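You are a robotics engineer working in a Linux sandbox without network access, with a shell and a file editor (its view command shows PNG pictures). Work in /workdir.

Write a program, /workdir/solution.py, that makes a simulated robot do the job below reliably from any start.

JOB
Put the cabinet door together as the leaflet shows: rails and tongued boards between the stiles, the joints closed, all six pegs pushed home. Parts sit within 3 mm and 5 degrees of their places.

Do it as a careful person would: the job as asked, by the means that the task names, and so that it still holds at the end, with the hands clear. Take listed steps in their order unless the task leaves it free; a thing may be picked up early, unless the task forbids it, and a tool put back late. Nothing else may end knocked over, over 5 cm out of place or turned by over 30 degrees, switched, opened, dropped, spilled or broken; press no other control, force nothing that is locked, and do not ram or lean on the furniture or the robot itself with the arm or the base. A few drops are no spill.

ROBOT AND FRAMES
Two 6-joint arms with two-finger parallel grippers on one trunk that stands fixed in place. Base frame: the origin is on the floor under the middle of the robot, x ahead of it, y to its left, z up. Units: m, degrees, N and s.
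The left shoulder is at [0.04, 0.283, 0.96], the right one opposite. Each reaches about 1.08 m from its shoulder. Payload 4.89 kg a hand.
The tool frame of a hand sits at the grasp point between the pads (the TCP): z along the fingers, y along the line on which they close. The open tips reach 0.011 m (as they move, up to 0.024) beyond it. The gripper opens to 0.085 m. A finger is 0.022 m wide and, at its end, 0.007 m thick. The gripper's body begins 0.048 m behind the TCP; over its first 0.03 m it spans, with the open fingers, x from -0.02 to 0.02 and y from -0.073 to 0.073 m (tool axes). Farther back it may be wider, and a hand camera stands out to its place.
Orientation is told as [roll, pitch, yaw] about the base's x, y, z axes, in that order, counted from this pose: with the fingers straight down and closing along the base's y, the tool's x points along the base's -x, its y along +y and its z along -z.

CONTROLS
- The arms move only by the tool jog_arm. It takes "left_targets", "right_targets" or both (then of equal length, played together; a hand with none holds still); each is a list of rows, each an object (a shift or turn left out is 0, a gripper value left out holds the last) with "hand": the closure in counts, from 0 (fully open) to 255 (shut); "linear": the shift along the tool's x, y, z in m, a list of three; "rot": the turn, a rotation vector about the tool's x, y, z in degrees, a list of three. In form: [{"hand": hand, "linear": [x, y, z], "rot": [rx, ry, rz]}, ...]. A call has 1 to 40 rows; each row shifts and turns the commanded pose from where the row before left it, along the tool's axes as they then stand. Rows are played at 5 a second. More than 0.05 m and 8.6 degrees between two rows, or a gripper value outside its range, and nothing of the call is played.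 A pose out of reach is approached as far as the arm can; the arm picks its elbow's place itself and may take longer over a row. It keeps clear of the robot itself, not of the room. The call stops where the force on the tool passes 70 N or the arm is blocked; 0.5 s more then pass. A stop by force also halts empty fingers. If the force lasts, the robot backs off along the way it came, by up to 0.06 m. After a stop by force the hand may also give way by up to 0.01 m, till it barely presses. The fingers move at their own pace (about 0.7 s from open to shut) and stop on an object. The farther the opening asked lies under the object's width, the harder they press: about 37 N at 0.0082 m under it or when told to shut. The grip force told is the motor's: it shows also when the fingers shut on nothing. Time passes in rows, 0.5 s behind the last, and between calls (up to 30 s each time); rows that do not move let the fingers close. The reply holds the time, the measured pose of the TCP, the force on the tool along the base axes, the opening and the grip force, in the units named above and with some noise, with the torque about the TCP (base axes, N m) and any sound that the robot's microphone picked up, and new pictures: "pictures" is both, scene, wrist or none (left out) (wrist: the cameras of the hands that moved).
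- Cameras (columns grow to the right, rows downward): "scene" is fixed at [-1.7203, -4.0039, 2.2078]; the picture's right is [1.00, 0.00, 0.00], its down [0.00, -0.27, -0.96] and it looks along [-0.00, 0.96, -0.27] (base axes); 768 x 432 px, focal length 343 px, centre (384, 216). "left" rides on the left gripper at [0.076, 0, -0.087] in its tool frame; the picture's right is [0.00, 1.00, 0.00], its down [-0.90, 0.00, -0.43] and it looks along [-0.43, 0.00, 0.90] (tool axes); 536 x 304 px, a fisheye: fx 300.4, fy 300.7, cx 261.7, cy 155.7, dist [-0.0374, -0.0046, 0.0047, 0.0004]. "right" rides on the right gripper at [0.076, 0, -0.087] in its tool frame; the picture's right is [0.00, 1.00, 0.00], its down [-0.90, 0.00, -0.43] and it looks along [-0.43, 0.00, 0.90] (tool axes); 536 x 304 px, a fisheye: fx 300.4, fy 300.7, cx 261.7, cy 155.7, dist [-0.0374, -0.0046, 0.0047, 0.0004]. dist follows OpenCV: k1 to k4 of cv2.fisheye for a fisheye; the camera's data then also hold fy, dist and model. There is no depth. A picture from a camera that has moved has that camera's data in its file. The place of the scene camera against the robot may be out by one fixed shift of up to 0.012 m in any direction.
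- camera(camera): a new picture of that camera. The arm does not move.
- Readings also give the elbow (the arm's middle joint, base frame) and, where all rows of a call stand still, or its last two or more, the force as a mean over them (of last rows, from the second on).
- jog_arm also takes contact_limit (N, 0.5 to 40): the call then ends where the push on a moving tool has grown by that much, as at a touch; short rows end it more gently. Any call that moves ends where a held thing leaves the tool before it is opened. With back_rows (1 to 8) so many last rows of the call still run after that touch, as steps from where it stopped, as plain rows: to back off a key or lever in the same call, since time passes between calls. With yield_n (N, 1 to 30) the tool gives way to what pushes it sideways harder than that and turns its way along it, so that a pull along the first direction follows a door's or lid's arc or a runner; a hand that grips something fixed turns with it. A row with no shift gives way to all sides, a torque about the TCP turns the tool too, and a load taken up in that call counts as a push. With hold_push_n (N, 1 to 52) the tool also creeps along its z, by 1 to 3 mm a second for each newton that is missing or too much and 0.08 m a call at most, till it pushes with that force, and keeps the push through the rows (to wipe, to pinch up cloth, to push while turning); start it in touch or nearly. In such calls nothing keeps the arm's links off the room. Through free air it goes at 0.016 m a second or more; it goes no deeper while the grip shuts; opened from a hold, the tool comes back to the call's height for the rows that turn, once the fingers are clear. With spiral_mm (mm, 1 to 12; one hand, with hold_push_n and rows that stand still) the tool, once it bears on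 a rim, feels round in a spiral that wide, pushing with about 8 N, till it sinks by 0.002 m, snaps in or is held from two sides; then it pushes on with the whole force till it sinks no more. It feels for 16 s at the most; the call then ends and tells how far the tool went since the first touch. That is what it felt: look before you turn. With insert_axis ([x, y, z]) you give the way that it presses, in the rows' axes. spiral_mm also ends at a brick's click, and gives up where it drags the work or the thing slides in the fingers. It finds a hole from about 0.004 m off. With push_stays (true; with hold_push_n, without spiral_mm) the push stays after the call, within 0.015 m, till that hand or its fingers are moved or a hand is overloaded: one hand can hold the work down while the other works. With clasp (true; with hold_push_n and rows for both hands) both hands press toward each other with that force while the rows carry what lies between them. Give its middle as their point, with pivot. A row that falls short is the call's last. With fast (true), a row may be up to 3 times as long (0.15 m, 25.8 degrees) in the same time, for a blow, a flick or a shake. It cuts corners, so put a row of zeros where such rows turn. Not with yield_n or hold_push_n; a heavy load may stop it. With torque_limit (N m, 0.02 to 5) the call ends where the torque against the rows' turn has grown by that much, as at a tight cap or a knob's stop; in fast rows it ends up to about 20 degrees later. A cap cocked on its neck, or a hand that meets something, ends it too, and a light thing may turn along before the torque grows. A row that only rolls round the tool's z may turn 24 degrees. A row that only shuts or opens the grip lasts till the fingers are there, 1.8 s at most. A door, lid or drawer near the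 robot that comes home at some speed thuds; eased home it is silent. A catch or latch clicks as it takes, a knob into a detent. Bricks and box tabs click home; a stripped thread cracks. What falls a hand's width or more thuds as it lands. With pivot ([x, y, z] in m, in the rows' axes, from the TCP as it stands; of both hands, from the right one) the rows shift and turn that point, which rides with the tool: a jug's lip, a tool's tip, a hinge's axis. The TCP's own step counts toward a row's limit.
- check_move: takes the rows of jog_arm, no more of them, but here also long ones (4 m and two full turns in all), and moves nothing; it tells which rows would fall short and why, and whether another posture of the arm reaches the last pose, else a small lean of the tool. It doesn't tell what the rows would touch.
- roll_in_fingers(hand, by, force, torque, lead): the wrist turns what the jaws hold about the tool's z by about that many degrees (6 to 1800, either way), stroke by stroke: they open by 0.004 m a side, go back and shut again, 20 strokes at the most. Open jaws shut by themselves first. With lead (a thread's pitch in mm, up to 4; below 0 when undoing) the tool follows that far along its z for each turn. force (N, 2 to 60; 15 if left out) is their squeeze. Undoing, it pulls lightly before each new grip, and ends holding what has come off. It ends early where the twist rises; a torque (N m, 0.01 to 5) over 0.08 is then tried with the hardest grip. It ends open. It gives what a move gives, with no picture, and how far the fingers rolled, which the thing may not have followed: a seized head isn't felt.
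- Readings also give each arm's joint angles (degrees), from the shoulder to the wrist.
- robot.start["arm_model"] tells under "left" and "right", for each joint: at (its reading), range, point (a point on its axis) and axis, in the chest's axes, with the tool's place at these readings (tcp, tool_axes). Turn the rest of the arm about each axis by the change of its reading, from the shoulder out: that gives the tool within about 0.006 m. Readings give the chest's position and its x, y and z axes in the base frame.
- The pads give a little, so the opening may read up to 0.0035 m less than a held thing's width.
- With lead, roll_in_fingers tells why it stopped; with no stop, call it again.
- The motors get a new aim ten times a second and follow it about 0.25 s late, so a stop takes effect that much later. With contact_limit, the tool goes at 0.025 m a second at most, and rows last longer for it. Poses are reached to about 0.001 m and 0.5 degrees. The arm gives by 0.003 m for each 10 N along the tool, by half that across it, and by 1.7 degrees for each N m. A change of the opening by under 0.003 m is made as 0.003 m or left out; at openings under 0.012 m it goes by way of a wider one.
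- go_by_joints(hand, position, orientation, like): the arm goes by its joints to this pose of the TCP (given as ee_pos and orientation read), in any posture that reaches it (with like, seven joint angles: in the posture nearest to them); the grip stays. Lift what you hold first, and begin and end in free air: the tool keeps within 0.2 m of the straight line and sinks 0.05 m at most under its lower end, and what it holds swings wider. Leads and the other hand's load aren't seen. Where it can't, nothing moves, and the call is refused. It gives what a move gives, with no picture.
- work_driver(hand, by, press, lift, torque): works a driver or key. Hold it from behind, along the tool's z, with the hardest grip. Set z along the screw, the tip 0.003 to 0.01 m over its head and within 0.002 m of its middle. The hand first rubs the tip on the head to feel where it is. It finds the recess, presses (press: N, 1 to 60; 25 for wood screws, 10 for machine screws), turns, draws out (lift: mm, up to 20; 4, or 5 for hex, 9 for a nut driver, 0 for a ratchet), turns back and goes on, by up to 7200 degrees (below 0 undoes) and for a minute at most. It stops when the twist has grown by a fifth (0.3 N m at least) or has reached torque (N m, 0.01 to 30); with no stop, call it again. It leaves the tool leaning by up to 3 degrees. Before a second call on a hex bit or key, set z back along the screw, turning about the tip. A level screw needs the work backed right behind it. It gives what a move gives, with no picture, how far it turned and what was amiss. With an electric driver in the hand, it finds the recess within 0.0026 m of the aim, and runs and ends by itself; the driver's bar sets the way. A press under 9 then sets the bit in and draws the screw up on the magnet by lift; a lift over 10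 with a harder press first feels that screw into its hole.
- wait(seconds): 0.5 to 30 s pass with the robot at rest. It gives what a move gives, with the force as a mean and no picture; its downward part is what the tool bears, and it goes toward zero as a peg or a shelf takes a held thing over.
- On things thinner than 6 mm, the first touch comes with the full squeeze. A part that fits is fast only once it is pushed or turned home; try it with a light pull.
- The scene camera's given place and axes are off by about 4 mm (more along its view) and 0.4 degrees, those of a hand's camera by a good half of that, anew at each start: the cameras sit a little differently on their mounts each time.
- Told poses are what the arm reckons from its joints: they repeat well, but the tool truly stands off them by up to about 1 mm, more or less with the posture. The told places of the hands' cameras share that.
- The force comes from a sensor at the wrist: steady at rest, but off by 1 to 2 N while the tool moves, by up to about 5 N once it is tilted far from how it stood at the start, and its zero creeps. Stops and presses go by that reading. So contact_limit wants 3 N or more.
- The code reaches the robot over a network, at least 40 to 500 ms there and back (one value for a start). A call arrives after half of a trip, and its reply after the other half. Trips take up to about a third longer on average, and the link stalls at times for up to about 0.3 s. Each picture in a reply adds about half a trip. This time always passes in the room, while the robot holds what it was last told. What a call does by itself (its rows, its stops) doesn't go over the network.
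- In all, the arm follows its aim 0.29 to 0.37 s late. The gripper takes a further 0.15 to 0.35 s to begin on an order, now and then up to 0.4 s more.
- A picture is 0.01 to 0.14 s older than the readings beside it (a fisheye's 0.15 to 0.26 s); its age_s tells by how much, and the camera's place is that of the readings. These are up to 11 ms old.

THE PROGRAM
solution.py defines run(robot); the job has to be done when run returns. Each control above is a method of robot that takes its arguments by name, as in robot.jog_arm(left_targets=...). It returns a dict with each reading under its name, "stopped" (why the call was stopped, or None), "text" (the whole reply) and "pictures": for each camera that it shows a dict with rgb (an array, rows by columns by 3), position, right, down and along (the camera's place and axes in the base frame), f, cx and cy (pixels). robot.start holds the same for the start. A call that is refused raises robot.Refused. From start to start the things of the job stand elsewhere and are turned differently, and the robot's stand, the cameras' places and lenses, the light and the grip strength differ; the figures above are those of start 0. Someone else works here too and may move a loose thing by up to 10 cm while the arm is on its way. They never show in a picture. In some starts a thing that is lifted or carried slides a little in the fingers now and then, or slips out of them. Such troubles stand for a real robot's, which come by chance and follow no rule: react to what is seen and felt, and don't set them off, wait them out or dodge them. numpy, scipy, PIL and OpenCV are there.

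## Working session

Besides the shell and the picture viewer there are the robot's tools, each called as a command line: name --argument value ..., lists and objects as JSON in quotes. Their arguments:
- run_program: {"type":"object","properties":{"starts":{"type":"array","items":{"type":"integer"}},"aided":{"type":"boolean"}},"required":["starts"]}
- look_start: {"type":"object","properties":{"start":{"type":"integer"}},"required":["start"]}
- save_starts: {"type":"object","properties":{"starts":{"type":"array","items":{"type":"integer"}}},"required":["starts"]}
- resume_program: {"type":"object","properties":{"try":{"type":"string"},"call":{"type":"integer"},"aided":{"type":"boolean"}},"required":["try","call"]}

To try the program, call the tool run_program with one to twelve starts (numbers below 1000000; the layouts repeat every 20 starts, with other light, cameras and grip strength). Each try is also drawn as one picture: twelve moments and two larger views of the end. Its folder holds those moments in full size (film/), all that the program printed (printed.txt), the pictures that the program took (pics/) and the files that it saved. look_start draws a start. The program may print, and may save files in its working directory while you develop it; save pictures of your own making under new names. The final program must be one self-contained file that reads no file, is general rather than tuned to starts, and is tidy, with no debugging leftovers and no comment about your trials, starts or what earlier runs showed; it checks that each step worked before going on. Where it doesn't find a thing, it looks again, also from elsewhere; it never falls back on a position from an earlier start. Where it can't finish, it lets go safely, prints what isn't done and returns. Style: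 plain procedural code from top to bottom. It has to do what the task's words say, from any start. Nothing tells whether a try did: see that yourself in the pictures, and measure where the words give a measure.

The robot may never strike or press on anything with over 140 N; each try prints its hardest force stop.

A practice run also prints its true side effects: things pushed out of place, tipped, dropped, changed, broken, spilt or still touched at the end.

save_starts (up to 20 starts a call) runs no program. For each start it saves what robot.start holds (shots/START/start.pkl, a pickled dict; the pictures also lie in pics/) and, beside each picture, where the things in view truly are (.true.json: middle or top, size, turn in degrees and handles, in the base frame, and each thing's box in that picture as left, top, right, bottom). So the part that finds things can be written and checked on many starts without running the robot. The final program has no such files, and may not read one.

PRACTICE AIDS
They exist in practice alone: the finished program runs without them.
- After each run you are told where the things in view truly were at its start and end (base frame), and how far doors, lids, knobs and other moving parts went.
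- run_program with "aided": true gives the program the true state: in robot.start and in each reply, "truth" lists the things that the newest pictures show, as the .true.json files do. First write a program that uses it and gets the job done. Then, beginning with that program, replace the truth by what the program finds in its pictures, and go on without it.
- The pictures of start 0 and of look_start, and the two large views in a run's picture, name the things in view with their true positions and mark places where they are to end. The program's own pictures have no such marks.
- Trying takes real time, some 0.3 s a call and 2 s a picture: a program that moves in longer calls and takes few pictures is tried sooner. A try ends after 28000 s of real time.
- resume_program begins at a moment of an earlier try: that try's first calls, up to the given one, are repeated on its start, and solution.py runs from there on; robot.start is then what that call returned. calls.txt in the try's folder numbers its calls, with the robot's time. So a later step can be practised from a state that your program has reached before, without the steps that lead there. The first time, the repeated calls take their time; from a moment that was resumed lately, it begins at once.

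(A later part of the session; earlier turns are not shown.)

```bash
cd /workdir && cat src/40_find.py src/50_handle.py
```

```text
# ---------------------------------------------------------------- finding the parts

CLEAR_SIGHT = np.array([-np.sin(15 * DEGREE), 0, np.cos(15 * DEGREE)])
GOOD_MATCH, FAIR_MATCH = 0.6, 0.42


def take_view(hand):
    picture = S.robot.camera(camera=hand)["pictures"][hand]
    return make_view(picture, hand, tool_pose(hand), opening(hand))


def viewpoint(point, height, hands=HANDS, swivel=0.0, least_lean=0):
    """The hand and the most upright pose from which a camera at this height has a clear sight of a point."""
    heights = height_map(S.parts)
    hands = sorted(hands, key=lambda hand: np.linalg.norm(point - ARM_BASE[hand]))
    for lean, hand in itertools.product(np.arange(least_lean, 45, 8) * DEGREE, hands):
        frame = leaning_frame(S.ahead + swivel, lean, bearing(point - ARM_BASE[hand]))
        ray = frame[:3, :3] @ CLEAR_SIGHT
        frame[:3, 3] = point + ray * height / ray[2] - frame[:3, :3] @ CAMERA
        if slack(hand, frame) > 0.01 and clearance(frame, hand_points(OPEN), heights) > 0.02:
            return hand, frame
    return None


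def views_of(point, height, **how):
    """A view of a point on the bench as a list, which is empty where no arm gets there."""
    found = viewpoint(point, height, **how)
    if not found:
        return []
    travel(*found)
    return [take_view(found[0])]


def plausible(views, part):
    """Whether the part could lie at its pose, and a stile has or lacks the knob there as it should."""
    if covered(known_parts(part), to_world(part.pose, part.points - 0.008 * part.normals)).mean() > 0.3:
        return False
    if not part.kind.endswith("stile"):
        return True
    shades = shade(views, part, [KNOB, (-KNOB[0], -KNOB[1], KNOB[2])])
    return shades[0] < 0.6 if part.kind == "knobbed stile" else np.all(shades > 0.6)


def search(views, centre, radius, least=GOOD_MATCH):
    """Looks for all lost parts in these views, the long ones first."""
    for kind in SIZE:
        lost = [part for part in parts_of(kind) if part.lost]
        if not lost:
            continue
        finds = []
        for pose, flip in itertools.product(likely_poses(views, lost[0], centre, radius, len(lost) + 4),
                                            (0, np.pi) if kind.endswith("stile") else (0,)):
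            trial = Part(kind, pose + [0, 0, flip], lost[0].boxes, lost[0].points, lost[0].normals)
            fit(views, [trial], known_parts())
            share, shown = match(views, trial, known_parts())
            if share > least and shown > 0.5:
                finds.append((share, trial))
        for _, trial in sorted(finds, key=lambda find: -find[0]):
            if lost and plausible(views, trial):
                part = min(lost, key=lambda p: np.linalg.norm(p.pose[:2] - trial.pose[:2]))
                part.pose, part.lost = trial.pose, False
                lost.remove(part)


def update(views, parts, focus=None):
    """Refits those of the parts that these views show well. Those that are not where they were count as lost."""
    for part in sorted((p for p in parts if not p.lost), key=lambda p: p is not focus):
        before, least = part.pose, 0.12 if part is focus else 0.35
        if max(len(visible_outline(view, part, known_parts())[0]) for view in views) > least * len(part.points):
            fit(views, [part], known_parts(part))
            share, shown = match(views, part, known_parts())
            if share < FAIR_MATCH:
                part.pose, part.lost = before, shown > 0.5 or part is focus
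        elif part is focus:
            part.lost = True


def sweep(sides):
    """Views of the near and the far half of the bench, at these distances to the left of the kit's middle."""
    views = []
    for i, side in enumerate(sides):
        for depth, lean in ((-0.13, -12), (0.14, 8))[::(-1) ** i]:
            views += views_of(S.middle + turn(S.ahead) @ [depth, side, 0], 0.4, least_lean=lean)
    return views


def find_lost():
    """Looks again for the lost parts: where they last lay, then from other sides, then all over the bench."""
    for swivel, height in ((0, 0.32), (50 * DEGREE, 0.28), (-50 * DEGREE, 0.36)):
        for part in S.parts:
            views = views_of(centre_of(part), height, swivel=swivel) if part.lost else []
            if views:
                update(views, S.parts)
                search(views, centre_of(part), 0.2)
    if any(part.lost for part in S.parts):
        views = sweep((0.3, 0.1, -0.1, -0.3))
        update(views, S.parts)
        search(views, S.middle, 0.65)
    for part in S.parts:
        if part.lost:
            raise Trouble(f"a {part.kind} is not to be found")


def find_edge(views):
    """The bench's near edge: the bearing of its inward normal, and its distance from the robot."""
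    corners = np.concatenate([corners_of(part) for part in known_parts()])
    step, middle = 0.003, corners.mean(0)
    grid = plane_grid(middle, 0.6, step, 0)
    colours, best = mosaic(views, grid), (0, S.ahead, (corners @ heading(S.ahead)).min())
    for ahead in S.ahead + np.arange(-25, 25, 0.5) * DEGREE:
        inward, along = heading(ahead), heading(ahead + np.pi / 2)
        depths = (corners @ inward).min() + np.arange(-0.18, 0.006, step)
        points = depths[:, None, None] * inward + (middle @ along + np.arange(-0.35, 0.35, 0.01))[:, None] * along
        rows = np.stack([sample(colours[..., c], (points - grid[0, 0])[..., :2] / step) for c in range(3)], -1)
        contrast = np.median(np.nan_to_num(np.linalg.norm(rows[2:] - rows[:-2], axis=-1)), axis=1)
        best = max(best, (contrast.max(), ahead, depths[contrast.argmax() + 1]))
    return best[1:]


def map_bench(views):
    """Notes where parts may be laid down, and where the leaflet and other strange things stand."""
    S.ahead, S.edge = find_edge(views)
    origin, step = [0, 0, S.ahead], 0.005
    S.hub = to_world(origin, [S.edge + 0.03, to_local(origin, S.middle)[1], 0])
    corners = to_local(origin, np.concatenate([corners_of(part) for part in known_parts()]))
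    (_, right, _), (far, left, _) = corners.min(0), corners.max(0)
    grid = plane_grid(S.middle, 0.75, step, 0)
    depth, side, _ = np.moveaxis(to_local(origin, grid), -1, 0)
    light = np.nan_to_num(mosaic(views, grid)[..., 1:].mean(-1))
    bare = (depth > S.edge + 0.04) & (cv2.dilate(covered(known_parts(), grid).astype(np.uint8), np.ones((11, 11))) == 0)
    usual = np.median(light[bare & (depth < far) & (side > right) & (side < left)])
    for _ in range(13):
        if abs(np.median(light[(depth > S.edge + 0.02) & (depth < far) & (np.abs(side - right + 0.015) < step)]) - usual) < 0.4:
            right -= 0.01
    S.off_bench = np.ones(MAP_SHAPE, np.uint8)
    paint(S.off_bench, to_world(origin, box_corners(((S.edge - 0.005, right, 0), (far + 0.04, left + 0.02, 0)))), 0)
    bright = cv2.morphologyEx((bare & (light > usual + 0.45)).astype(np.uint8), cv2.MORPH_CLOSE, np.ones((9, 9)))
    count, labels = cv2.connectedComponents(cv2.morphologyEx(bright, cv2.MORPH_OPEN, np.ones((5, 5))))
    for label in range(1, count):
        paint(S.obstacles, grid[labels == label], TALL)
    S.obstacles = cv2.dilate(S.obstacles, np.ones((11, 11)))


def feel_bench():
    """Measures the bench's height by touching a free spot with the shut fingers."""
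    hand = min(HANDS, key=lambda h: np.linalg.norm(S.middle - ARM_BASE[h]))
    spots = plane_grid(S.middle, 0.2, 0.02, 0).reshape(-1, 3)
    for spot in sorted(spots, key=lambda point: np.linalg.norm(point - S.hub - 0.1 * heading(S.ahead))):
        frame = tool_frame(spot + finger_reach(SHUT) * UP, S.ahead)
        on_bench = not S.off_bench[map_cells(spot + box_corners(post(0, 0, 0.03, 0)))].any()
        if on_bench and slack(hand, frame) > 0.03 and not covered(S.parts, spot + box_points(post(0, 0, 0.035, 0), 0.01)).any():
            travel(hand, shifted(frame, 0.07 * UP), SHUT)
            if touch_down(hand, frame):
                height = S.aim[hand][2, 3] - finger_reach(SHUT)
                S.bench = height if abs(height - S.bench) < 0.008 else S.bench
            go(hand, shifted(frame, 0.07 * UP))
            return


def look_here(hand, part):
    """Refits a part, and what else is in sight, from where the hand stands."""
    view = take_view(hand)
    update([view], S.parts, part)
    if part.lost:
        raise Trouble(f"the {part.kind} is not where it was")
    return view


def survey():
    """Finds the parts and the bench, and measures how the cameras sit on the hands."""
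    views = sweep([0.0])
    search(views, S.middle, 0.45, least=0.1)
    stiles = [centre_of(part) for part in known_parts() if part.kind.endswith("stile")]
    if stiles:
        S.ahead, _ = find_edge(views)
        S.middle = to_world([0, 0, S.ahead], [0.82, np.mean(stiles, 0) @ heading(S.ahead + np.pi / 2), 0])
    views += sweep([0.26]) + sweep([-0.12, -0.32])
    search(views, S.middle, 0.65, least=0.1)
    if not known_parts():
        raise Trouble("no part of the door is in sight")
    fit(views, known_parts(), calibrate=True, reaches=(0.007, 0.005, 0.004, 0.003, 0.002))
    for part in known_parts():
        part.lost = part.kind.endswith("stile") or match(views, part, known_parts())[0] < GOOD_MATCH
    search(views, S.middle, 0.65)
    find_lost()
    map_bench(views)
    for hand in HANDS[::-1]:
        for swivel, height in ((85, 0.21), (0, 0.19), (-85, 0.21)):
            views += views_of(centre_of(parts_of("knobbed stile")[0]), height, hands=[hand], swivel=swivel * DEGREE)
    feel_bench()
    fit(views, S.parts, calibrate=True, reaches=(0.004, 0.003, 0.002, 0.002))


# ---------------------------------------------------------------- moving loose parts

TIP_GAP = 0.0035
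CARRY_GRIPS = {"rail": (0, -0.02, 0.02, -0.04, 0.04), "board": (0, -0.02, 0.02, -0.04, 0.04),
               "plain stile": (0, -0.018, 0.018, -0.035, 0.035), "knobbed stile": (0.005, -0.015, 0.025, -0.03)}


def footprint(kind, along=0.0, across=0.0):
    length, width, _ = SIZE[kind]
    return grown(((-length / 2, -width / 2, 0), (length / 2, width / 2, 0)), along, across)


def elbow_room(kind, pose):
    """Points all over the place that a part and the fingers at it take up."""
    return to_world(pose, box_points(footprint(kind, 0.012, 0.026), 0.008))


def reaches(hand, frames):
    """Whether the hand gets to these poses, and to the places above them from which it comes."""
    return (slack(hand, frames) > 0) & (slack(hand, shifted(frames, HOVER * UP)) > 0)


@functools.lru_cache
def grasps_of(kind, offsets):
    """Poses of the tool, in a part's frame, that take it across its width, and how awkward each is."""
    frames, costs, width = [], [], SIZE[kind][1]
    for offset, lean, yaw in itertools.product(offsets, np.array([0, 8, -8, 16, -16, 24, -24, 32, -32]) * DEGREE, (0, np.pi)):
        frame = tool_frame(np.zeros(3), yaw, lean)
        tip_height = TIP_GAP + FINGER_HALF * abs(np.sin(lean))
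        frame[:3, 3] = [offset, 0, 0.013] + frame[:3, 2] * ((0.013 - tip_height) / np.cos(lean) - finger_reach(width))
        frames.append(frame)
        costs.append(abs(offset - offsets[0]) / 0.025 + abs(lean) / (10 * DEGREE))
    alone, frames = new_part(kind, (0, 0, 0)), np.array(frames)
    free = clearance(part_frame(alone.pose) @ frames, hand_points(width + 0.014), height_map([alone])) > 0.002
    return frames[free], np.array(costs)[free]


def openings_at(hand, kind, pose, grasps, heights, wanted=True):
    """For each grasp, the opening with which the hand gets at a part in this pose, or 0."""
    frames = part_frame(pose) @ grasps
    fits, widths = reaches(hand, frames) & wanted, np.zeros(len(frames))
    for width in SIZE[kind][1] + np.array([0.009, 0.015, 0.024]):
        fits[fits] = clearance(frames[fits], hand_points(width), heights) > 0.002
        widths[fits] = width
    return widths


def best_grasp(part, start, goals, heights, hands=HANDS, offsets=None, known=None):
    """The handiest grasp that serves both at the start and at one of the goals, or None.

    known holds the openings at poses that have been tried before.
    """
    grasps, costs = grasps_of(part.kind, offsets or CARRY_GRIPS[part.kind])
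    best, known = None, {} if known is None else known
    for hand, goal in itertools.product(hands, goals):
        for pose in (start, goal):
            if (hand, *pose) not in known:
                known[(hand, *pose)] = openings_at(hand, part.kind, pose, grasps, heights)
            if not known[(hand, *pose)].any():
                break
        else:
            total = costs.copy()
            for pose in (start, goal):
                frames, widths = part_frame(pose) @ grasps, known[(hand, *pose)]
                total += np.where(widths > 0, 50 * (SIZE[part.kind][1] + 0.024 - widths), np.inf)
                total += 0.3 * np.abs(posture(hand, frames)[3]) - 30 * np.minimum(slack(hand, frames), 0.03)
            i = total.argmin()
            if total[i] < (best.cost if best else np.inf):
                best = SimpleNamespace(hand=hand, grasp=grasps[i], goal=np.array(goal), cost=total[i], action=carry,
                                       widths=(known[(hand, *start)][i], known[(hand, *goal)][i]))
    return best


def best_drag(part, goal, heights):
    """A way to draw a part along the bench with a finger tip on its top, or None."""
    if abs(wrap(goal[2] - part.pose[2])) > 1e-6:
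        return None
    shift = np.array([*(goal[:2] - part.pose[:2]), 0])
    steps = np.linspace(0, 1, int(np.linalg.norm(shift) / 0.015) + 2)[:, None] * shift
    swept = to_world(part.pose, box_points(footprint(part.kind), 0.012)) + steps[1:, None]
    if heights[map_cells(swept)].any():
        return None
    top, own = to_world(part.pose, [0, 0, SIZE[part.kind][2]]), height_map([part])
    for lean, hand, swivel in itertools.product(np.array([0, 15, 25, 35, 42, 48]) * DEGREE, HANDS, (0, np.pi / 2, -np.pi / 2)):
        toward = bearing(top - ARM_BASE[hand])
        frame = leaning_frame(toward + swivel, lean, toward)
        points = transform(frame, hand_points(SHUT))
        frame[:3, 3] = top - points[points[:, 2] < points[:, 2].min() + 0.001].mean(0)
        frames = shifted(np.repeat([frame], len(steps), 0), steps)
        if (reaches(hand, frames).all() and clearance(frame, hand_points(SHUT), own) > -0.002
                and clearance(frames, hand_points(SHUT), heights).min() > 0.004):
            return SimpleNamespace(hand=hand, frame=shifted(frame, -top), goal=np.array(goal), action=drag)
    return None


def hover_over(part, hand, frame, alone=True):
    """Brings the hand over the pose at which it is to meet a part, and checks that the part still lies there."""
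    before = part.pose
    travel(hand, shifted(frame, HOVER * UP), alone=alone)
    view = look_here(hand, part)
    moved = relative(before, part.pose)
    if np.hypot(*moved[:2]) > 0.008 or abs(moved[2]) > 4 * DEGREE:
        raise Trouble(f"the {part.kind} has moved")
    return view


def close_in(hand, frame, width):
    """Lowers the fingers to a pose beside a part; backs off if they land on something."""
    set_fingers(hand, width)
    if not go(hand, frame, 0.005, contact_limit=7):
        go(hand, shifted(frame, HOVER * UP))
        raise Trouble("the fingers landed on something")


def let_go(hand, width):
    set_fingers(hand, width)
    S.held[hand] = None
    go(hand, shifted(S.aim[hand], HOVER * UP), 0.02)


def grip(part, plan, alone=True):
    """Takes hold of a part where it lies. Gives the tool's pose in the part's frame, as the camera sees it."""
    hand, width = plan.hand, SIZE[part.kind][1]
    hover_over(part, hand, part_frame(part.pose) @ plan.grasp, alone)
    close_in(hand, part_frame(part.pose) @ plan.grasp, plan.widths[0])
    set_fingers(hand, SHUT)
    if not -0.004 < opening(hand) - width < 0.002:
        let_go(hand, plan.widths[0])
        raise Trouble(f"the fingers missed the {part.kind}")
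    S.held[hand] = part
    view, before = take_view(hand), part.pose
    fit([view], [part], known_parts(part), reaches=(0.003, 0.002))
    if match([view], part, known_parts())[0] < FAIR_MATCH:
        part.pose = before
    pose = tool_pose(hand)
    pose[2, 3] = S.aim[hand][2, 3]
    return np.linalg.inv(part_frame(part.pose)) @ pose


def carry(part, plan):
    """Lifts a part and lays it down at the plan's goal."""
    hand, width = plan.hand, SIZE[part.kind][1]
    grasp = grip(part, plan)
    target = part_frame(plan.goal) @ grasp
    load = np.concatenate([box_points(grown(box, 0.005, 0.005), 0.011) for box in part.boxes])
    points = np.concatenate([hand_points(width), transform(np.linalg.inv(grasp), load)])
    frames = route(hand, S.aim[hand], shifted(target, 0.025 * UP), points, height_map(parts_but(part)))
    if frames is None:
        let_go(hand, plan.widths[0])
        raise Trouble(f"no way to carry the {part.kind}")
    if not move(hand, frames) or opening(hand) < width - 0.004:
        part.pose, part.lost = pose_in_hand(hand, grasp), True
        if "left the tool" in S.reading["text"] or opening(hand) < width - 0.004:
            S.held[hand] = None
        raise Trouble(f"the {part.kind} slipped on the way")
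    go(hand, target, 0.003, contact_limit=9)
    part.pose = plan.goal
    if S.aim[hand][2, 3] - target[2, 3] > 0.008:
        raise Trouble(f"the {part.kind} landed on something")
    let_go(hand, plan.widths[1])
    set_fingers(hand, OPEN)
    look_here(hand, part)


def pose_in_hand(hand, grasp):
    frame = tool_pose(hand) @ np.linalg.inv(grasp)
    return np.array([*frame[:2, 3], bearing(frame[:3, 0])])


def drag(part, plan):
    """Draws a part along the bench with a finger tip on its top."""
    hand, lift = plan.hand, SIZE[part.kind][2] * UP
    hover_over(part, hand, shifted(plan.frame, centre_of(part) + lift))
    set_fingers(hand, SHUT)
    if not touch_down(hand, shifted(plan.frame, centre_of(part) + lift)):
        part.lost = True
        raise Trouble(f"the finger missed the {part.kind}")
    pressed = shifted(S.aim[hand], -0.002 * UP)
    drawn = shifted(pressed, [*(plan.goal[:2] - part.pose[:2]), 0])
    move(hand, [pressed] + line(hand, pressed, drawn, 0.008))
    part.pose = plan.goal
    go(hand, shifted(S.aim[hand], HOVER * UP), 0.02)
    set_fingers(hand, OPEN)
    look_here(hand, part)


def spots_for(part, barred, goal_yaw):
    """Poses at which a part would lie on the bench, with a margin to the barred cells of the map."""
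    depths, sides = np.meshgrid(np.arange(-0.3, 0.3, 0.01), np.arange(-0.6, 0.6, 0.025))
    grid = S.middle + np.stack([depths, sides, 0 * sides], -1).reshape(-1, 3) @ turn(S.ahead).T
    barred = (barred > 0) | (S.off_bench > 0)
    grid, outline, spots = grid[~barred[map_cells(grid)]], box_points(footprint(part.kind, 0.012, 0.016), 0.02), []
    for yaw in (part.pose[2], *(goal_yaw + np.arange(12) * np.pi / 6)):
        free = ~barred[map_cells(grid[:, None] + outline @ turn(yaw).T)].any(1)
        spots += [(x, y, yaw) for x, y, _ in grid[free]]
    return np.reshape(spots, (-1, 3))


def remoteness(spots):
    """How far these spots lie beyond the easy reach of the nearer arm."""
    distance = np.min([np.linalg.norm(spots[..., :2] - ARM_BASE[hand][:2], axis=-1) for hand in HANDS], axis=0)
    return np.maximum(distance - 0.86, 0)


def staging_move(part, goals, heights, known):
    """A move to a spot from which the part can be carried to a goal, or else to one within easier reach."""
    spots = spots_for(part, heights, goals[0][2])
    away = np.linalg.norm(spots[:, :2] - part.pose[:2], axis=1)
    costs = away + 0.5 * np.linalg.norm(spots[:, :2] - goals[0][:2], axis=1) + 3 * remoteness(spots)
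    if not best_grasp(part, part.pose, [part.pose], heights, known=known):
        costs[spots[:, 2] != part.pose[2]] = np.inf
    spots = [spots[i] for i in np.argsort(costs)[:1500] if costs[i] < np.inf and away[i] > 0.015]
    for direct, spot in itertools.product((True, False), spots):
        if best_grasp(part, spot, goals if direct else [spot], heights, known=known):
            plan = best_grasp(part, part.pose, [spot], heights, known=known) or best_drag(part, spot, heights)
            if plan:
                return plan
    return None


def set_aside(part, place):
    """Moves a loose part off a place, to where it stays out of the way for longest."""
    heights, goal_yaw = height_map(parts_but(part)), S.site[2] + (np.pi if part.kind.endswith("stile") else np.pi / 2)
    barred, needed = heights.copy(), np.zeros(MAP_SHAPE, np.uint8)
    paint(barred, place, TALL)
    for urgency, (kind, seat) in enumerate([step for step in S.steps if step[0] != "knobbed stile"][::-1]):
        for out in (0, FEEDS[kind].start):
            paint(needed, elbow_room(kind, compose(S.site, np.add(seat, (0, out, 0)))), 8 + urgency)
    spots, outline, known = spots_for(part, barred, goal_yaw), box_points(footprint(part.kind, 0.005, 0.005), 0.025), {}
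    costs = np.array([0.06 * needed[map_cells(to_world(spot, outline))].max() for spot in spots])
    costs += 0.5 * np.linalg.norm(spots[:, :2] - part.pose[:2], axis=1) + 2 * remoteness(spots)
    costs += 0.03 * np.abs(wrap(spots[:, 2] - goal_yaw))
    for spot in spots[np.argsort(costs)]:
        plan = best_grasp(part, part.pose, [spot], heights, known=known) or best_drag(part, spot, heights)
        if plan:
            return plan.action(part, plan)
    raise Trouble(f"no room to set the {part.kind} aside")


def bring(part, goals):
    """Lays a part down at one of these poses, which all take up the same place, after clearing that place."""
    place = elbow_room(part.kind, goals[0])
    for other in parts_but(part, S.door, *parts_of("peg block")):
        if covered([other], place).any():
            set_aside(other, place)
    for _ in range(4):
        heights, known = height_map(parts_but(part)), {}
        plan = best_grasp(part, part.pose, goals, heights, known=known)
        if plan:
            return carry(part, plan)
        plan = staging_move(part, goals, heights, known)
        if not plan:
            break
        plan.action(part, plan)
    raise Trouble(f"no way to bring the {part.kind} to its place")
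```

```bash
cd /workdir && cat src/60_fit.py src/70_pegs.py src/90_run.py
```

```text
# ---------------------------------------------------------------- joining the parts

# Where the parts belong, in the frame of the plain stile.
SEATS = {
    "rail": [(x, 0.082, np.pi / 2) for x in JOINTS],
    "board": [(x, 0.082, np.pi / 2) for x in (0.100, 0.048, -0.100, -0.048)],
    "knobbed stile": [(0, 0.164, np.pi)],
}
# start: how far out from its seat a part is laid down. gate: how far out it is when it catches on a corner.
# end: how far out the fingers let go of it. grips: where they hold it. face, top: how far from its middle and
# how high the face is that is then pressed. width: the opening for that. play: how far aside the other hand may stand.
FEEDS = {
    "rail": SimpleNamespace(start=0.040, gate=0.027, end=0.0, grips=(0.04, -0.04, 0.025, -0.025),
                            face=0.090, top=TENON_TOP, width=0.013, play=0.03),
    "board": SimpleNamespace(start=0.144, gate=0.120, end=0.070, grips=(0.04, -0.04),
                             face=0.068, top=TENON_TIP, width=0.020, play=0.09),
    "knobbed stile": SimpleNamespace(start=0.040, gate=0.027, end=0.012, grips=(-0.036, 0.036, -0.05),
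                                     face=0.022, top=0.022, width=0.032, play=0.03),
}
BACKING_WIDTH, SPREAD_WIDTH = 0.07, 0.036
GIVE = 0.0008  # m for each newton, of both arms together


def choose_site():
    """Picks the plain stile's place along the bench's near edge: clear of the peg block and handy for both arms."""
    yard = Part("yard", np.zeros(3), [((-0.199, -0.05, 0), (0.199, 0.23, 0))], None, None)
    outlines = [(part, to_world(part.pose, part.points)) for part in S.parts if not part.kind.endswith("stile")]
    best = np.inf, None
    for side in np.arange(-0.25, 0.25, 0.005):
        yard.pose = compose([*S.hub[:2], S.ahead - np.pi / 2], (side, 0.005, 0))
        cost = max(np.linalg.norm(centre_of(yard) - ARM_BASE[hand]) for hand in HANDS)
        cost += sum(1 if part.kind == "peg block" else 0.02 for part, points in outlines if covered([yard], points).any())
        best = min(best, (cost, tuple(yard.pose)))
    S.site = np.array(best[1])
    S.hub = to_world(S.site, [0, 0.06, 0])


def lay_stile():
    off = relative(S.site, S.door.pose)
    if np.hypot(*off[:2]) > 0.006 or abs(off[2]) > 2 * DEGREE:
        bring(S.door, [S.site])


def outward():
    """The direction from the plain stile toward the knobbed one."""
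    return heading(S.door.pose[2] + np.pi / 2)


def seat_poses(kind, seat, side=0.0, out=0.0):
    """The poses of a part that stands so far off its seat; rails and boards fit either way round."""
    flips = (0,) if kind.endswith("stile") else (0, np.pi)
    return [compose(S.door.pose, np.add(seat, (side, out, flip))) for flip in flips]


def seat_pose(part, seat, side=0.0, out=0.0):
    return min(seat_poses(part.kind, seat, side, out), key=lambda pose: abs(wrap(pose[2] - part.pose[2])))


def seat_error(part, seat):
    """How far a part stands from its seat: along the stile, out from it, and in its turn."""
    error = relative(S.door.pose, part.pose) - seat
    error[2] = wrap(error[2], 2 * np.pi if part.kind.endswith("stile") else np.pi)
    return error


def pressing_hand(x):
    """The hand that works on the far side of the door at this place along the stile."""
    return min(HANDS, key=lambda hand: np.linalg.norm(to_world(S.door.pose, [x, 0.2, 0]) - ARM_BASE[hand]))


def most_upright(hand, frames):
    """The first of these poses that the hand reaches with ease, or else the one that it reaches best."""
    return max(frames, key=lambda f: min(slack(hand, f), slack(hand, shifted(f, HOVER * UP)), 0.01))


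def finger_pose(x, face, lean, width, top=None):
    """The tool's pose at which its finger tips just touch the back of the plain stile,
    or, from the far side, a face of this height."""
    frame = tool_frame(np.zeros(3), np.pi / 2, lean)
    height = TIP_GAP + FINGER_HALF * np.sin(lean)
    if top is None:
        y = face - FINGER_HALF * np.cos(lean)
    else:
        y = face + FINGER_HALF / np.cos(lean) + (top - height) * np.tan(lean)
    frame[:3, 3] = [x, y, height] - frame[:3, 2] * finger_reach(width)
    return part_frame(S.door.pose) @ frame


def backing_pose(hand, x, lead, play, busy):
    """Where a hand can stand behind the plain stile, at most play away from x, while the other works at the busy poses.

    If it stands well already, it stays.
    """
    busy, options = [*busy, *shifted(busy, HOVER * UP)], []
    for shift, lean in itertools.product(np.arange(0, play + 0.001, 0.015) * SIDE[hand], (27, 34, 20, 12, 41)):
        frame = finger_pose(np.clip(x - shift, -0.132, 0.132), lead - 0.022, lean * DEGREE, BACKING_WIDTH)
        frames = np.array([frame, shifted(frame, HOVER * UP - 0.008 * outward())])
        room = min(arm_gap(hand, frames, busy), slack(hand, frames).min(), 0.012)
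        stays = bool(S.backing) and np.abs(frame - S.backing[1]).max() < 0.007 and room > 0.002
        options.append((stays, room, frame))
    return max(options, key=lambda option: option[:2])[::2]


def take_positions(hand, busy, width, x, lead, play):
    """Brings one hand over the first of the poses at which it is to work, and the other one behind the plain stile."""
    backer = OTHER[hand]
    stays, frame = backing_pose(backer, x, lead, play, busy)
    if not stays:
        stand_back(backer)
    travel(hand, shifted(busy[0], HOVER * UP), width, alone=False)
    if not S.backing:
        behind = shifted(frame, -(0.009 + lead) * outward())
        travel(backer, shifted(behind, HOVER * UP), BACKING_WIDTH, alone=False)
        close_in(backer, behind, BACKING_WIDTH)
    S.backing = backer, frame
    go(backer, frame, 0.004)


def relocate(views, part, poses):
    """Fits a part from each of these poses in turn, and keeps the one that the views bear out best."""
    trials, before = [], part.pose
    for part.pose in poses:
        fit(views, [part], known_parts(part))
        trials.append((match(views, part, known_parts())[0], tuple(part.pose)))
        if trials[-1][0] > 0.75:
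            break
    share, pose = max(trials)
    part.pose, part.lost = (np.array(pose), False) if share > FAIR_MATCH else (before, True)


def inspect(part, seat):
    """Looks at a part and the door together, so that they are measured against each other."""
    out, offset = seat_error(part, seat)[1], relative(S.door.pose, part.pose)
    views = views_of(to_world(S.door.pose, [seat[0], 0.07 + out / 2, 0]), 0.24, hands=[pressing_hand(seat[0])])
    relocate(views, S.door, [compose(S.door.pose, (x, y, 0)) for x in (0, -0.007, 0.007) for y in (0, -0.007, 0.007)])
    shifts = sorted(np.arange(0, FEEDS[part.kind].start + 0.01, 0.007) - out, key=abs)
    relocate(views, part, [compose(S.door.pose, offset + [0, shift, 0]) for shift in shifts])
    if S.door.lost or part.lost:
        raise Trouble(f"the {part.kind} or the door is not where it was")
    update(views, parts_but(part, S.door))


def widen_gap(hand, seat):
    """Spreads the fingers between an outer board and the middle rail, so that the inner board finds room."""
    frames = [finger_pose(seat[0], 0.115, lean * DEGREE, SPREAD_WIDTH, 0.01) for lean in (0, 8, 16, 24)]
    frame = most_upright(hand, shifted(frames, 0.004 * UP))
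    travel(hand, shifted(frame, HOVER * UP), 0.024)
    close_in(hand, frame, 0.024)
    set_fingers(hand, SPREAD_WIDTH)
    let_go(hand, 0.028)


def slide(hand, part, seat, grasp, offsets, **options):
    """Slides the held part through these offsets (side, out) from its seat, and tells the push that it then meets."""
    frames, before = [S.aim[hand]], tool_force(hand)
    for offset in offsets:
        corner = part_frame(seat_pose(part, seat, *offset)) @ grasp
        frames += [frames[-1]] + line(hand, frames[-1], corner, 0.004)
    arrived = move(hand, frames[2:], **options)
    part.pose = pose_in_hand(hand, grasp)
    return (tool_force(hand) - before) @ outward() if arrived else np.inf


def thread_board(hand, part, seat, grasp):
    """Leads a board past the corners of its neighbours, and tells whether that worked.

    The outer board of a bay passes with room to spare and is then laid against its rail. The inner one feels for its gap.
    """
    way, outer = FEEDS["board"], np.sign(seat[0]) / 1000
    if abs(seat[0]) > 0.07:
        path = [(-3 * outer, way.start), (-3 * outer, way.gate - 0.006), (1.5 * outer, way.gate - 0.008), (outer, way.end)]
        return slide(hand, part, seat, grasp, path, contact_limit=15) < 10
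    for side in outer * np.array([0, 1, -1, 2, -2, 3, -3]):
        slide(hand, part, seat, grasp, [(side, way.gate + 0.012)], contact_limit=10)
        if slide(hand, part, seat, grasp, [(side, way.gate - 0.01)]) < 4.5:
            return slide(hand, part, seat, grasp, [(side, way.end)], contact_limit=15) < 10
    return False


def feed(part, seat, side):
    """Slides a part that lies in front of its seat toward it, and tells whether it is ready to be pressed home."""
    hand, way = pressing_hand(seat[0]), FEEDS[part.kind]
    if part.kind == "board" and abs(seat[0]) < 0.07:
        widen_gap(hand, seat)
    goal = seat_pose(part, seat, side, way.end)
    grips = tuple(g for g in way.grips if g * heading(goal[2]) @ outward() > -0.01)
    plan = best_grasp(part, part.pose, [goal], height_map(parts_but(part, S.door)), [hand], grips)
    if not plan:
        raise Trouble(f"no grasp to slide the {part.kind} in")
    busy = [part_frame(pose) @ plan.grasp for pose in (part.pose, goal)]
    take_positions(hand, busy, OPEN, to_local(S.door.pose, busy[1][:3, 3])[0], -0.001, way.play)
    door, plan.widths = S.door.pose, np.minimum(plan.widths, SIZE[part.kind][1] + 0.015)
    grasp = grip(part, plan, alone=False)
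    S.door.pose = door
    if part.kind == "board":
        ready = thread_board(hand, part, seat, grasp)
    else:
        slide(hand, part, seat, shifted(grasp, -0.0008 * UP), [(side, way.start - 0.002), (side, way.end)], contact_limit=25)
        ready = True
    let_go(hand, SIZE[part.kind][1] + 0.007)
    return ready


def press(part, seat, x, out, force):
    """Pushes a part that stands at most so far out toward its seat, against the other hand, with about this force.

    The other hand first makes up for what the door has given way so far.
    """
    hand, way = pressing_hand(x), FEEDS[part.kind]
    lead = np.clip(0.002 - relative(S.site, compose(S.door.pose, (x, 0, 0)))[1], 0, 0.004)
    face = seat[1] + way.face + out + lead + 0.007
    start = most_upright(hand, [finger_pose(x, face, lean * DEGREE, way.width, way.top) for lean in (0, 8, 16, 24, 30)])
    seated = shifted(start, -(out + 0.007) * outward())
    end = shifted(seated, -GIVE * force * (outward() + 0.12 * UP))
    take_positions(hand, [start, seated], way.width, x, lead, way.play)
    close_in(hand, start, way.width)
    move(hand, line(hand, start, seated, 0.004) + line(hand, seated, end, 0.003), **({"contact_limit": 40} if force < 40 else {}))
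    free = shifted(S.aim[hand], (0.005 + GIVE * max(tool_force(hand) @ outward(), 0)) * outward())
    free[2, 3] = start[2, 3]
    move(hand, line(hand, S.aim[hand], free, 0.006) + [free] + line(hand, free, shifted(free, HOVER * UP), 0.025))
    part.pose = seat_pose(part, seat)


def join(part, seat):
    """From now on the part counts as a piece of the door."""
    door = S.door
    part.pose = compose(door.pose, seat)
    points, normals = to_local(door.pose, to_world(part.pose, part.points)), part.normals @ turn(seat[2]).T
    own, new = (~touches([other], to_world(body.pose, body.points), body.normals @ turn(body.pose[2]).T)
                for body, other in ((door, part), (part, door)))
    if part.kind.endswith("stile"):
        new[-16 * len(JOINTS):] = True
    door.points = np.concatenate([door.points[own], points[new]])
    door.normals = np.concatenate([door.normals[own], normals[new]])
    for box in part.boxes:
        corners = to_local(door.pose, to_world(part.pose, box_corners(box)))
        door.boxes.append((corners.min(0), corners.max(0)))
    S.parts.remove(part)


def fit_part(kind, seat):
    """Brings the nearest part of a kind into a seat, and sees that it is home."""
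    way, sides, force = FEEDS[kind], itertools.cycle((0, 0.0012, -0.0012)), {"board": 18, "rail": 28}.get(kind, 38)
    front = to_world(S.door.pose, [seat[0], seat[1] + way.start / 2, 0])
    part = min(parts_of(kind), key=lambda p: np.linalg.norm(centre_of(p) - front))
    for _ in range(14):
        side, out, turned = seat_error(part, seat)
        joints = np.array(JOINTS if kind == "knobbed stile" else seat[:1])
        gaps = out + (joints - seat[0]) * turned
        if abs(side) > 0.008 or abs(turned) > 5 * DEGREE or out > way.gate - 0.004 and abs(out - way.start) > 0.007:
            bring(part, seat_poses(kind, seat, -0.003 * np.sign(seat[0]) * (abs(seat[0]) == 0.1), way.start))
        elif out > way.start - 0.007:
            if feed(part, seat, next(sides)):
                press(part, seat, seat[0], way.end + 0.003 if kind == "board" else way.gate + 0.003, force)
        elif gaps.max() > 0.0008:
            x = joints[gaps.argmax()] if np.ptp(gaps) > 0.0015 or out < 0.002 else seat[0]
            force = min(force + 10, 58)
            press(part, seat, x, gaps.max(), force)
        else:
            return join(part, seat)
        inspect(part, seat)
    raise Trouble(f"the {kind} does not go home")


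# ---------------------------------------------------------------- pegs

PEG_HOLES = [(x, y) for y in (HOLE_Y, 0.164 - HOLE_Y) for x in JOINTS]
PEG_GRIP, PEG_OPENING, STILE_TOP = 0.013, 0.021, 0.022


def peg_grasp(lean):
    """The tool's pose at a peg, in a frame at the peg's top whose z runs along it."""
    frame = tool_frame(np.zeros(3), 0, lean)
    frame[:3, 3] = -(PEG_GRIP - 0.006) * UP - frame[:3, 2] * (finger_reach(PEG_WIDTH) - 0.006)
    return frame


def upright(hand, top):
    """The frame of a peg that stands with its top at this point, turned away from the hand's arm."""
    return make_frame(top, turn(bearing(top - ARM_BASE[hand])))


def slot_top(slot):
    return to_world(parts_of("peg block")[0].pose, [slot, 0, PEG_TOP_IN_BLOCK])


def hole_top(hole, depth):
    """Where the top of a peg is that sits so deep in a hole."""
    return to_world(S.door.pose, [*hole, STILE_TOP + PEG_LENGTH - depth])


def plan_peg(hole):
    """The hand, the slot and the grasp with which a peg gets to this hole most nearly upright."""
    for lean in np.arange(0, 45, 5) * DEGREE:
        grasp, options = peg_grasp(lean), []
        for hand, slot in itertools.product(HANDS, S.slots):
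            frames = np.array([upright(hand, top) @ grasp for top in (slot_top(slot), hole_top(hole, 0))])
            room = min(slack(hand, frames).min(), slack(hand, shifted(frames, HOVER * UP)).min())
            options.append((min(room, 0.03), -np.linalg.norm(slot_top(slot) - hole_top(hole, 0)), hand, slot))
        room, _, hand, slot = max(options)
        if room > 0.008:
            return hand, slot, grasp
    raise Trouble("no arm gets from the pegs to the hole")


def take_peg(hand, slot, grasp):
    """Draws a peg out of the block."""
    block = parts_of("peg block")[0]
    hover_over(block, hand, upright(hand, slot_top(slot)) @ grasp)
    close_in(hand, upright(hand, slot_top(slot)) @ grasp, PEG_OPENING)
    set_fingers(hand, SHUT)
    S.slots.remove(slot)
    block.boxes = boxes_of("peg block")[:1] + [post(x, 0, 0.006, PEG_TOP_IN_BLOCK) for x in S.slots]
    if opening(hand) < PEG_WIDTH / 2:
        let_go(hand, PEG_OPENING)
        raise Trouble("a peg is missing from the block")
    S.held[hand] = "peg"
    go(hand, shifted(S.aim[hand], 0.02 * UP), 0.004)


def locate_hole(hand, hole):
    """Refits the door from where the hand stands, and then the hole's own stile. Gives the hole's mouth."""
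    views = [take_view(hand)]
    relocate(views, S.door, [compose(S.door.pose, (x, y, 0)) for x in (0, -0.007, 0.007) for y in (0, -0.007, 0.007)])
    if S.door.lost:
        raise Trouble("the door is not where it was")
    return to_world(S.door.pose, [*hole, STILE_TOP])


def start_peg(hand, hole, grasp):
    """Takes the held peg to a hole and sets it in."""
    points = np.concatenate([hand_points(PEG_WIDTH), transform(np.linalg.inv(grasp), box_points(post(0, 0, 0.006, -PEG_LENGTH), 1))])
    frames = route(hand, S.aim[hand], upright(hand, hole_top(hole, -0.03)) @ grasp, points, height_map(S.parts), 0.015)
    if frames is None or not move(hand, frames) or opening(hand) < PEG_WIDTH / 2:
        raise Trouble("the peg did not get to its hole")
    refine_aim(hand)
    locate_hole(hand, hole)
    go(hand, upright(hand, hole_top(hole, -0.003)) @ grasp, 0.006)
    down = (-UP @ S.aim[hand][:3, :3]).tolist()
    S.reading = S.robot.jog_arm(**{hand + "_targets": [{}] * 3}, hold_push_n=15, spiral_mm=4, insert_axis=down)
    reset_aim(hand)
    depth = (upright(hand, hole_top(hole, 0)) @ grasp)[2, 3] - S.aim[hand][2, 3]
    let_go(hand, PEG_OPENING)
    return depth


def press_peg(hole, depth, force):
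    """Pushes a peg down with the shut finger tips, and tells how deep it then sits."""
    top, options = hole_top(hole, depth), []
    for lean, hand in itertools.product(np.arange(0, 35, 5) * DEGREE, sorted(HANDS, key=lambda h: np.linalg.norm(top - ARM_BASE[h]))):
        frame = tool_frame(top, bearing(top - ARM_BASE[hand]), lean)
        frame[:3, 3] -= frame[:3, 2] * (finger_reach(SHUT) + 0.004 * np.sin(lean))
        options.append((min(slack(hand, frame), slack(hand, shifted(frame, HOVER * UP)), 0.01), hand, frame))
    _, hand, frame = max(options, key=lambda option: option[0])
    travel(hand, shifted(frame, 0.012 * UP), SHUT)
    go(hand, shifted(frame, -(STILE_TOP - depth + 0.0003 * force) * UP), 0.003)
    depth += frame[2, 3] - tool_pose(hand)[2, 3]
    go(hand, shifted(frame, 0.03 * UP), 0.01)
    return depth


def peg(hole):
    hand, slot, grasp = plan_peg(hole)
    take_peg(hand, slot, grasp)
    depth = start_peg(hand, hole, grasp)
    _log("   started", depth)
    depth = press_peg(hole, depth, 45)
    _log("   pressed", depth)
    S.door.boxes.append(post(*hole, 0.006, STILE_TOP + PEG_LENGTH - depth))


# ---------------------------------------------------------------- the job

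def begin(robot):
    S.robot, S.reading = robot, robot.start
    S.bench, S.mount = 0.74, {hand: np.zeros(6) for hand in HANDS}
    S.aim, S.doubt, S.held, S.backing = {}, {}, {hand: None for hand in HANDS}, None
    for hand in HANDS:
        reset_aim(hand)
    S.ahead = bearing(S.aim["left"][:3, 3] + S.aim["right"][:3, 3])
    S.hub, S.middle = (depth * heading(S.ahead) + S.bench * UP for depth in (0.6, 0.82))
    S.obstacles = np.zeros(MAP_SHAPE, np.uint8)
    S.parts = [new_part(kind, (0, 0, 0)) for kind in SIZE for _ in range(COUNT[kind])]
    for part in S.parts:
        part.lost = True
    S.door = parts_of("plain stile")[0]
    S.steps = [(kind, seat) for kind in SEATS for seat in SEATS[kind]]
    S.slots = list(SLOTS)


def free_hands():
    """Sets down what the hands hold, and takes them up and away."""
    for hand in HANDS:
        if S.held[hand] and opening(hand) > PEG_WIDTH / 2:
            height = S.aim[hand][2, 3] - S.bench - finger_reach(opening(hand))
            go(hand, shifted(S.aim[hand], (TIP_GAP - height) * UP), 0.004, contact_limit=7)
            let_go(hand, opening(hand) + 0.01)
        S.held[hand] = None
        stand_back(hand)


def attempt(step, *details):
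    """Does a step. After trouble it frees the hands, looks for what is missing and tries again."""
    for tries_left in range(7, -1, -1):
        try:
            find_lost()
            return step(*details)
        except Trouble as trouble:
            if not tries_left:
                raise
            print(f"{trouble}; trying again")
            free_hands()


def run(robot):
    begin(robot)
    survey()
```

```bash
cd /workdir && cat dev/wrap.py dev/e1.py dev/build.py dev/lg.py dev/lib.py dev/ed.py
```

```text
# ======== dev wrapper ========
import pickle as _pk, traceback as _tb, sys as _sys, time as _time, zlib as _z, base64 as _b64
np.set_printoptions(precision=4, suppress=True, linewidth=220)
_LOG = open("log.txt", "w")
_N = [0]
def _log(*a):
    print(*a, file=_LOG); _LOG.flush()
def _stack():
    f, names = _sys._getframe(2), []
    while f:
        if f.f_code.co_filename == _stack.__code__.co_filename and not f.f_code.co_name.startswith(("_", "<")) and f.f_code.co_name not in ("run", "move", "go", "call"):
            names.append(f.f_code.co_name)
        f = f.f_back
    return ">".join(names[::-1][-4:])
_KIND = {'plain door stile':'plain stile','knobbed door stile':'knobbed stile','door rail':'rail','tongued board':'board','peg block':'peg block'}
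_TRUTH = []
def _things(r):
    t = r.get("truth")
    return (t["things"] if isinstance(t, dict) else t) or []
def _terr(part):
    c = [t for t in _TRUTH if _KIND.get(t["name"]) == part.kind]
    if not c: return None
    t = min(c, key=lambda t: np.linalg.norm(part.pose[:2] - t["centre"][:2]))
    yaw = np.radians(t["yaw"] + {'plain stile':180,'rail':90,'board':90}.get(part.kind, 0))
    e = relative([*t["centre"][:2], yaw], part.pose)
    return "(%.1f %.1f %.1f)" % (e[0]*1000, e[1]*1000, np.degrees(wrap(e[2], 2*np.pi if "stile" in part.kind else np.pi)))
class _Proxy:
    def __init__(s, r): s.r = r; s.start = r.start; s.Refused = r.Refused
    def __getattr__(s, name):
        def call(**k):
            _N[0] += 1
            opts = {a: b for a, b in k.items() if not a.endswith("_targets")}
            try:
                r = getattr(s.r, name)(**k)
            except s.r.Refused as e:
                _log(_N[0], _stack(), name, "REFUSED", e); raise
            if name == "camera":
                _TRUTH[:] = _things(r)
                _log(_N[0], _stack(), "camera", k["camera"])
                return r
            hs = [a[:-8] for a in k if a.endswith("_targets")] or [k.get("hand", "left")]
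            notes = [l[:230] for l in r["text"].split("\n") if l.strip() and not l.startswith(("time", "left_", "right_", "chest", "right joints", "left joints", "head"))]
            h = hs[0]; o = OTHER[h]
            if h + "_ee_pos" in r:
                _log(_N[0], f"t={r['time']:.0f}", _stack(), h[0].upper(), len(k.get(h + "_targets", [])), opts or "", r[h + "_ee_pos"], r[h + "_orientation"], "F", r[h + "_contact_force"], "w", r[h + "_gripper_width"], ("g%.0f" % r[h + "_gripper_force"]) if abs(r[h + "_gripper_force"]) > 1 else "",
                     ("oF", r[o + "_contact_force"], r[o + "_ee_pos"][2]) if np.linalg.norm(r[o + "_contact_force"]) > 4 else "", notes or "")
            else:
                _log(_N[0], _stack(), name, notes)
            return r
        return call
_match0 = match
def match(views, part, others):
    out = _match0(views, part, others)
    if _sys._getframe(1).f_code.co_name not in ("search", "relocate") or out[0] > 0.75:
        _log("     match", _sys._getframe(1).f_code.co_name, part.kind, np.round([part.pose[0], part.pose[1], np.degrees(wrap(part.pose[2]))], 4).tolist(), "%.2f %.2f" % out, _terr(part) or "")
    return out
_init0 = Trouble.__init__
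def _tinit(s, *a):
    _log("  !! TROUBLE", _stack(), *a); _init0(s, *a)
Trouble.__init__ = _tinit
def _save(name):
    d = {k: v for k, v in vars(S).items() if k not in ("robot",)}
    d["reading"] = {k: v for k, v in S.reading.items() if k not in ("pictures", "truth")}
    ids = {}
    def enc(v):
        if isinstance(v, Part): return ("__part__", ids.setdefault(id(v), len(ids)), dict(vars(v)))
        if type(v) is list: return [enc(x) for x in v]
        return v
    open(f"state_{_N[0]:04d}_{name}.bin", "wb").write(_z.compress(_pk.dumps({k: enc(v) for k, v in d.items()})))
    _log("== saved", name, _N[0])
def _load(robot, blob, n):
    made = {}
    def dec(v):
        if type(v) is tuple and len(v) == 3 and type(v[0]) is str and v[0] == "__part__": return made.setdefault(v[1], Part(**v[2]))
        if type(v) is list: return [dec(x) for x in v]
        return v
    for k, v in _pk.loads(_z.decompress(_b64.b64decode(blob))).items(): setattr(S, k, dec(v))
    S.robot = robot; _N[0] = n; S.backing = getattr(S, 'backing', None); S.slots = getattr(S, 'slots', list(SLOTS))
    for p in S.parts:
        if p is not S.door: p.boxes = boxes_of(p.kind); p.points, p.normals = outline_of(p.kind)
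_run0 = run
def run(robot):
    t = _time.time()
    try:
        (_main if "_main" in globals() else _run0)(_Proxy(robot))
    except Exception:
        _log(_tb.format_exc()); print(_tb.format_exc()[-200:])
    print("calls", _N[0], "real", round(_time.time() - t))
_se0 = seat_error
def seat_error(part, seat):
    e = _se0(part, seat)
    _log("     seat_error", _sys._getframe(1).f_code.co_name, part.kind, seat[0], "side %.1f out %.1f turn %.2f" % (e[0]*1000, e[1]*1000, np.degrees(e[2])))
    return e
_rel0 = relocate
def relocate(views, part, poses):
    _rel0(views, part, poses)
    sh = _match0(views, part, known_parts())[0]
    if sh <= 0.75: _log("     relocate weak", part.kind, "%.2f" % sh, _terr(part) or "")
    if part is S.door and len(parts_of("rail")) == 0 and not part.lost:
        st = new_part("plain stile", part.pose); rails = [new_part("rail", compose(st.pose, s)) for s in SEATS["rail"]]
        fit(views, [st], rails); o = []
        for r, s in zip(rails, SEATS["rail"]):
            fit(views, [r], [st] + parts_of("knobbed stile"), reaches=(0.004, 0.003, 0.002, 0.002)); e = relative(part.pose, r.pose) - s
            o.append("%.1f/%.1f" % ((e[0] - 0.076 * e[2]) * 1000, e[1] * 1000))
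        _log("     tenons", *o, "door", np.round(relative(S.site, part.pose) * [1000, 1000, 57.3], 1))
_carry0 = carry
def carry(part, plan):
    _carry0(part, plan)
    e = relative(plan.goal, part.pose) * [1000, 1000, 57.3]
    if np.abs(e).max() > 2: _log("     LAID OFF", part.kind, np.round(e, 1))
_grip0 = grip
def grip(part, plan, alone=True):
    g = _grip0(part, plan, alone)
    d = np.linalg.inv(plan.grasp) @ g
    _log("     grip", part.kind, plan.hand, "in tool mm", np.round(d[:3, 3] * 1000, 1), "deg", np.round(Rotation.from_matrix(d[:3, :3]).as_rotvec(degrees=True), 2))
    return g
def _main(robot):
    if "_BLOB" in globals(): _load(robot,_BLOB,_AT)
    else:
        begin(robot); survey(); choose_site(); _save("survey")
        attempt(lay_stile); _save("stile")
    while S.steps:
        attempt(fit_part,*S.steps[0]); k=S.steps.pop(0)[0]; _save(k.split()[0])
    if "_PEGS" in globals():
        for hole in PEG_HOLES: peg(hole)
import sys,glob,base64,re
# build.py final | dev [experiment.py] [state.bin]
src=''.join(open(f).read() for f in sorted(glob.glob('/workdir/src/*.py')))
if sys.argv[1]!='final':
    src+=open('/workdir/dev/wrap.py').read()
    for a in sys.argv[2:]:
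        if a.endswith('.py'): src+='\n'+open(a).read()
        else: src+=f"\n_BLOB={base64.b64encode(open(a,'rb').read())!r}\n_AT={int(re.search(r'state_([0-9]+)',a).group(1))}\n"
compile(src,'solution.py','exec')
open('/workdir/solution.py','w').write(src)
print(len(src.splitlines()),'lines')
import sys,re
# lg.py rundir from to [all]
lines=open(sys.argv[1]+'/log.txt').read().split('\n')
a,b=int(sys.argv[2]),int(sys.argv[3]); n=0
mode=sys.argv[4] if len(sys.argv)>4 else ''
for l in lines:
    m=re.match(r'(\d+) ',l)
    if m: n=int(m.group(1))
    if not a<=n<=b or re.match(r"(  File|    [~a-z(]|Traceback|<run|$)",l): continue
    if mode!='all':
        if 'take_view' in l: continue
        if m and re.search(r'travel [LR]|set_fingers',l) and "['" not in l and '["' not in l and 'grip>set_fingers' not in l and 'widen_gap>set' not in l: continue
        mm=re.search(r'match \w+ .*\] ([\d.]+) ([\d.]+)',l)
        if mm and float(mm.group(1))>0.85 and mode!='m': continue
    if mode=='' and re.search(r'let_go|stand_back|close_in|grip>set|seat_error inspect|back_up [LR]|press [LR] [0-9]+  \[|carry [LR]|in tool mm|park [LR]|take_positions [LR]',l) and "['" not in l and '["' not in l: continue
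    l=re.sub(r"; the commanded pose now.*","",l).replace("the force on the tool changed by as much as was asked","LIMIT").replace("'contact_limit': ","cl")
    print(l[:260].replace(', ',' '))
import glob,sys,pickle,time,zlib
import numpy as np
src=''.join(open(f).read() for f in sorted(glob.glob('/workdir/src/*.py')))
exec(compile(src,'all','exec'),globals())
np.set_printoptions(precision=4,suppress=True,linewidth=200)
def load(path):
    made={}
    def dec(v):
        if type(v) is tuple and len(v)==3 and type(v[0]) is str and v[0]=="__part__": return made.setdefault(v[1],Part(**v[2]))
        if type(v) is list: return [dec(x) for x in v]
        return v
    for k,v in pickle.loads(zlib.decompress(open(path,'rb').read())).items(): setattr(S,k,dec(v))
def draw(view,parts,sc=2,reach=0.002):
    im=cv2.resize(view.rgb.astype(np.uint8)[...,::-1].copy(),None,fx=sc,fy=sc,interpolation=cv2.INTER_CUBIC)
    cs,_=cv2.findContours(cv2.resize(1-view.clear,None,fx=sc,fy=sc),cv2.RETR_LIST,cv2.CHAIN_APPROX_NONE); cv2.drawContours(im,cs,-1,(255,128,0),1)
    for p in parts:
        pts,nr=visible_outline(view,p,parts)
        off,sl,f=find_edges(view,pts,nr,reach)
        for q,o,ff in zip(project(view,pts),off,f):
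            cv2.circle(im,tuple(np.round((q+0.5)*sc-0.5).astype(int).tolist()),1,(0,255,0) if ff and abs(o)<1 else (0,0,255),-1)
    return im[::-1,::-1].copy()
def topview(views=None,half=0.65,step=0.0025):
    grid=plane_grid(S.middle,half,step,0)
    im=np.full(grid.shape,90,np.uint8) if views is None else np.clip(np.exp(np.nan_to_num(mosaic(views,grid)))-10,0,255).astype(np.uint8)[...,::-1].copy()
    h=height_map(S.parts)[map_cells(grid)]
    for m,c in ((h==255,(0,0,255)),((h>0)&(h<255),(0,255,0)),(S.off_bench[map_cells(grid)]==0,(255,255,0))):
        cs,_=cv2.findContours(m.astype(np.uint8),cv2.RETR_LIST,cv2.CHAIN_APPROX_NONE); cv2.drawContours(im,cs,-1,c,1)
    return im.transpose(1,0,2)[::-1,::-1].copy()
import json
from PIL import Image
def picview(path,width=OPEN):
    j=json.load(open(path+'.json')); hand=path.split('_')[-1]
    j['rgb']=np.array(Image.open(path+'.png').convert('RGB'))
    A=np.array([j['right'],j['down'],j['along']])
    M=np.array([[0,1,0],[-0.9,0,-0.43],[-0.43,0,0.9]]); M/=np.linalg.norm(M,axis=1,keepdims=True)
    R=A.T@M
    frame=make_frame(np.array(j['position'])-R@CAMERA,R)
    return make_view(j,hand,frame,width)
import re
def cams(run):
    """[(call, stack, path)]"""
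    fs=sorted(glob.glob(run+'/pics/*[ft|ht]t.png'),key=lambda f:int(f.split('/')[-1].split('_')[0])); fs=[f for f in fs if f.endswith(('left.png','right.png'))]
    ls=[l.split() for l in open(run+'/log.txt') if ' camera ' in l]
    return [(int(l[0]),l[1],f[:-4]) for l,f in zip(ls,fs[len(fs)-len(ls):])]
def rect(v,pose,x0,x1,y0,y1,step,z):
    xs=np.arange(x0,x1,step); ys=np.arange(y1,y0,-step)
    g=to_world(pose,np.stack(np.broadcast_arrays(xs[None],ys[:,None],z),-1))
    u,w=np.moveaxis(project(v,g).astype(np.float32),-1,0)
    return cv2.remap(v.rgb[...,::-1].copy(),u,w,cv2.INTER_CUBIC).clip(0,255).astype(np.uint8)
def sub(f,a,b):
    f='/workdir/'+f; s=open(f).read(); assert s.count(a)==1,(f,a,s.count(a)); open(f,'w').write(s.replace(a,b))
def swap(f,name,new):
    """replace top-level def name by new text"""
    import re
    f='/workdir/'+f; s=open(f).read()
    m=re.search(r'^(@[^\n]*\n)?def '+name+r'\(.*?(?=^\S|\Z)',s,re.S|re.M) if False else None
    lines=s.split('\n'); i=next(k for k,l in enumerate(lines) if l.startswith('def '+name+'(')); j=i+1
    while j<len(lines) and (lines[j]=='' or lines[j][0] in ' )'): j+=1
    lines[i:j]=(new.strip('\n').split('\n')+['','']) if new.strip() else []
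    if j>=len(s.split('\n')) and new.strip(): lines.append('')
    open(f,'w').write('\n'.join(lines))
```

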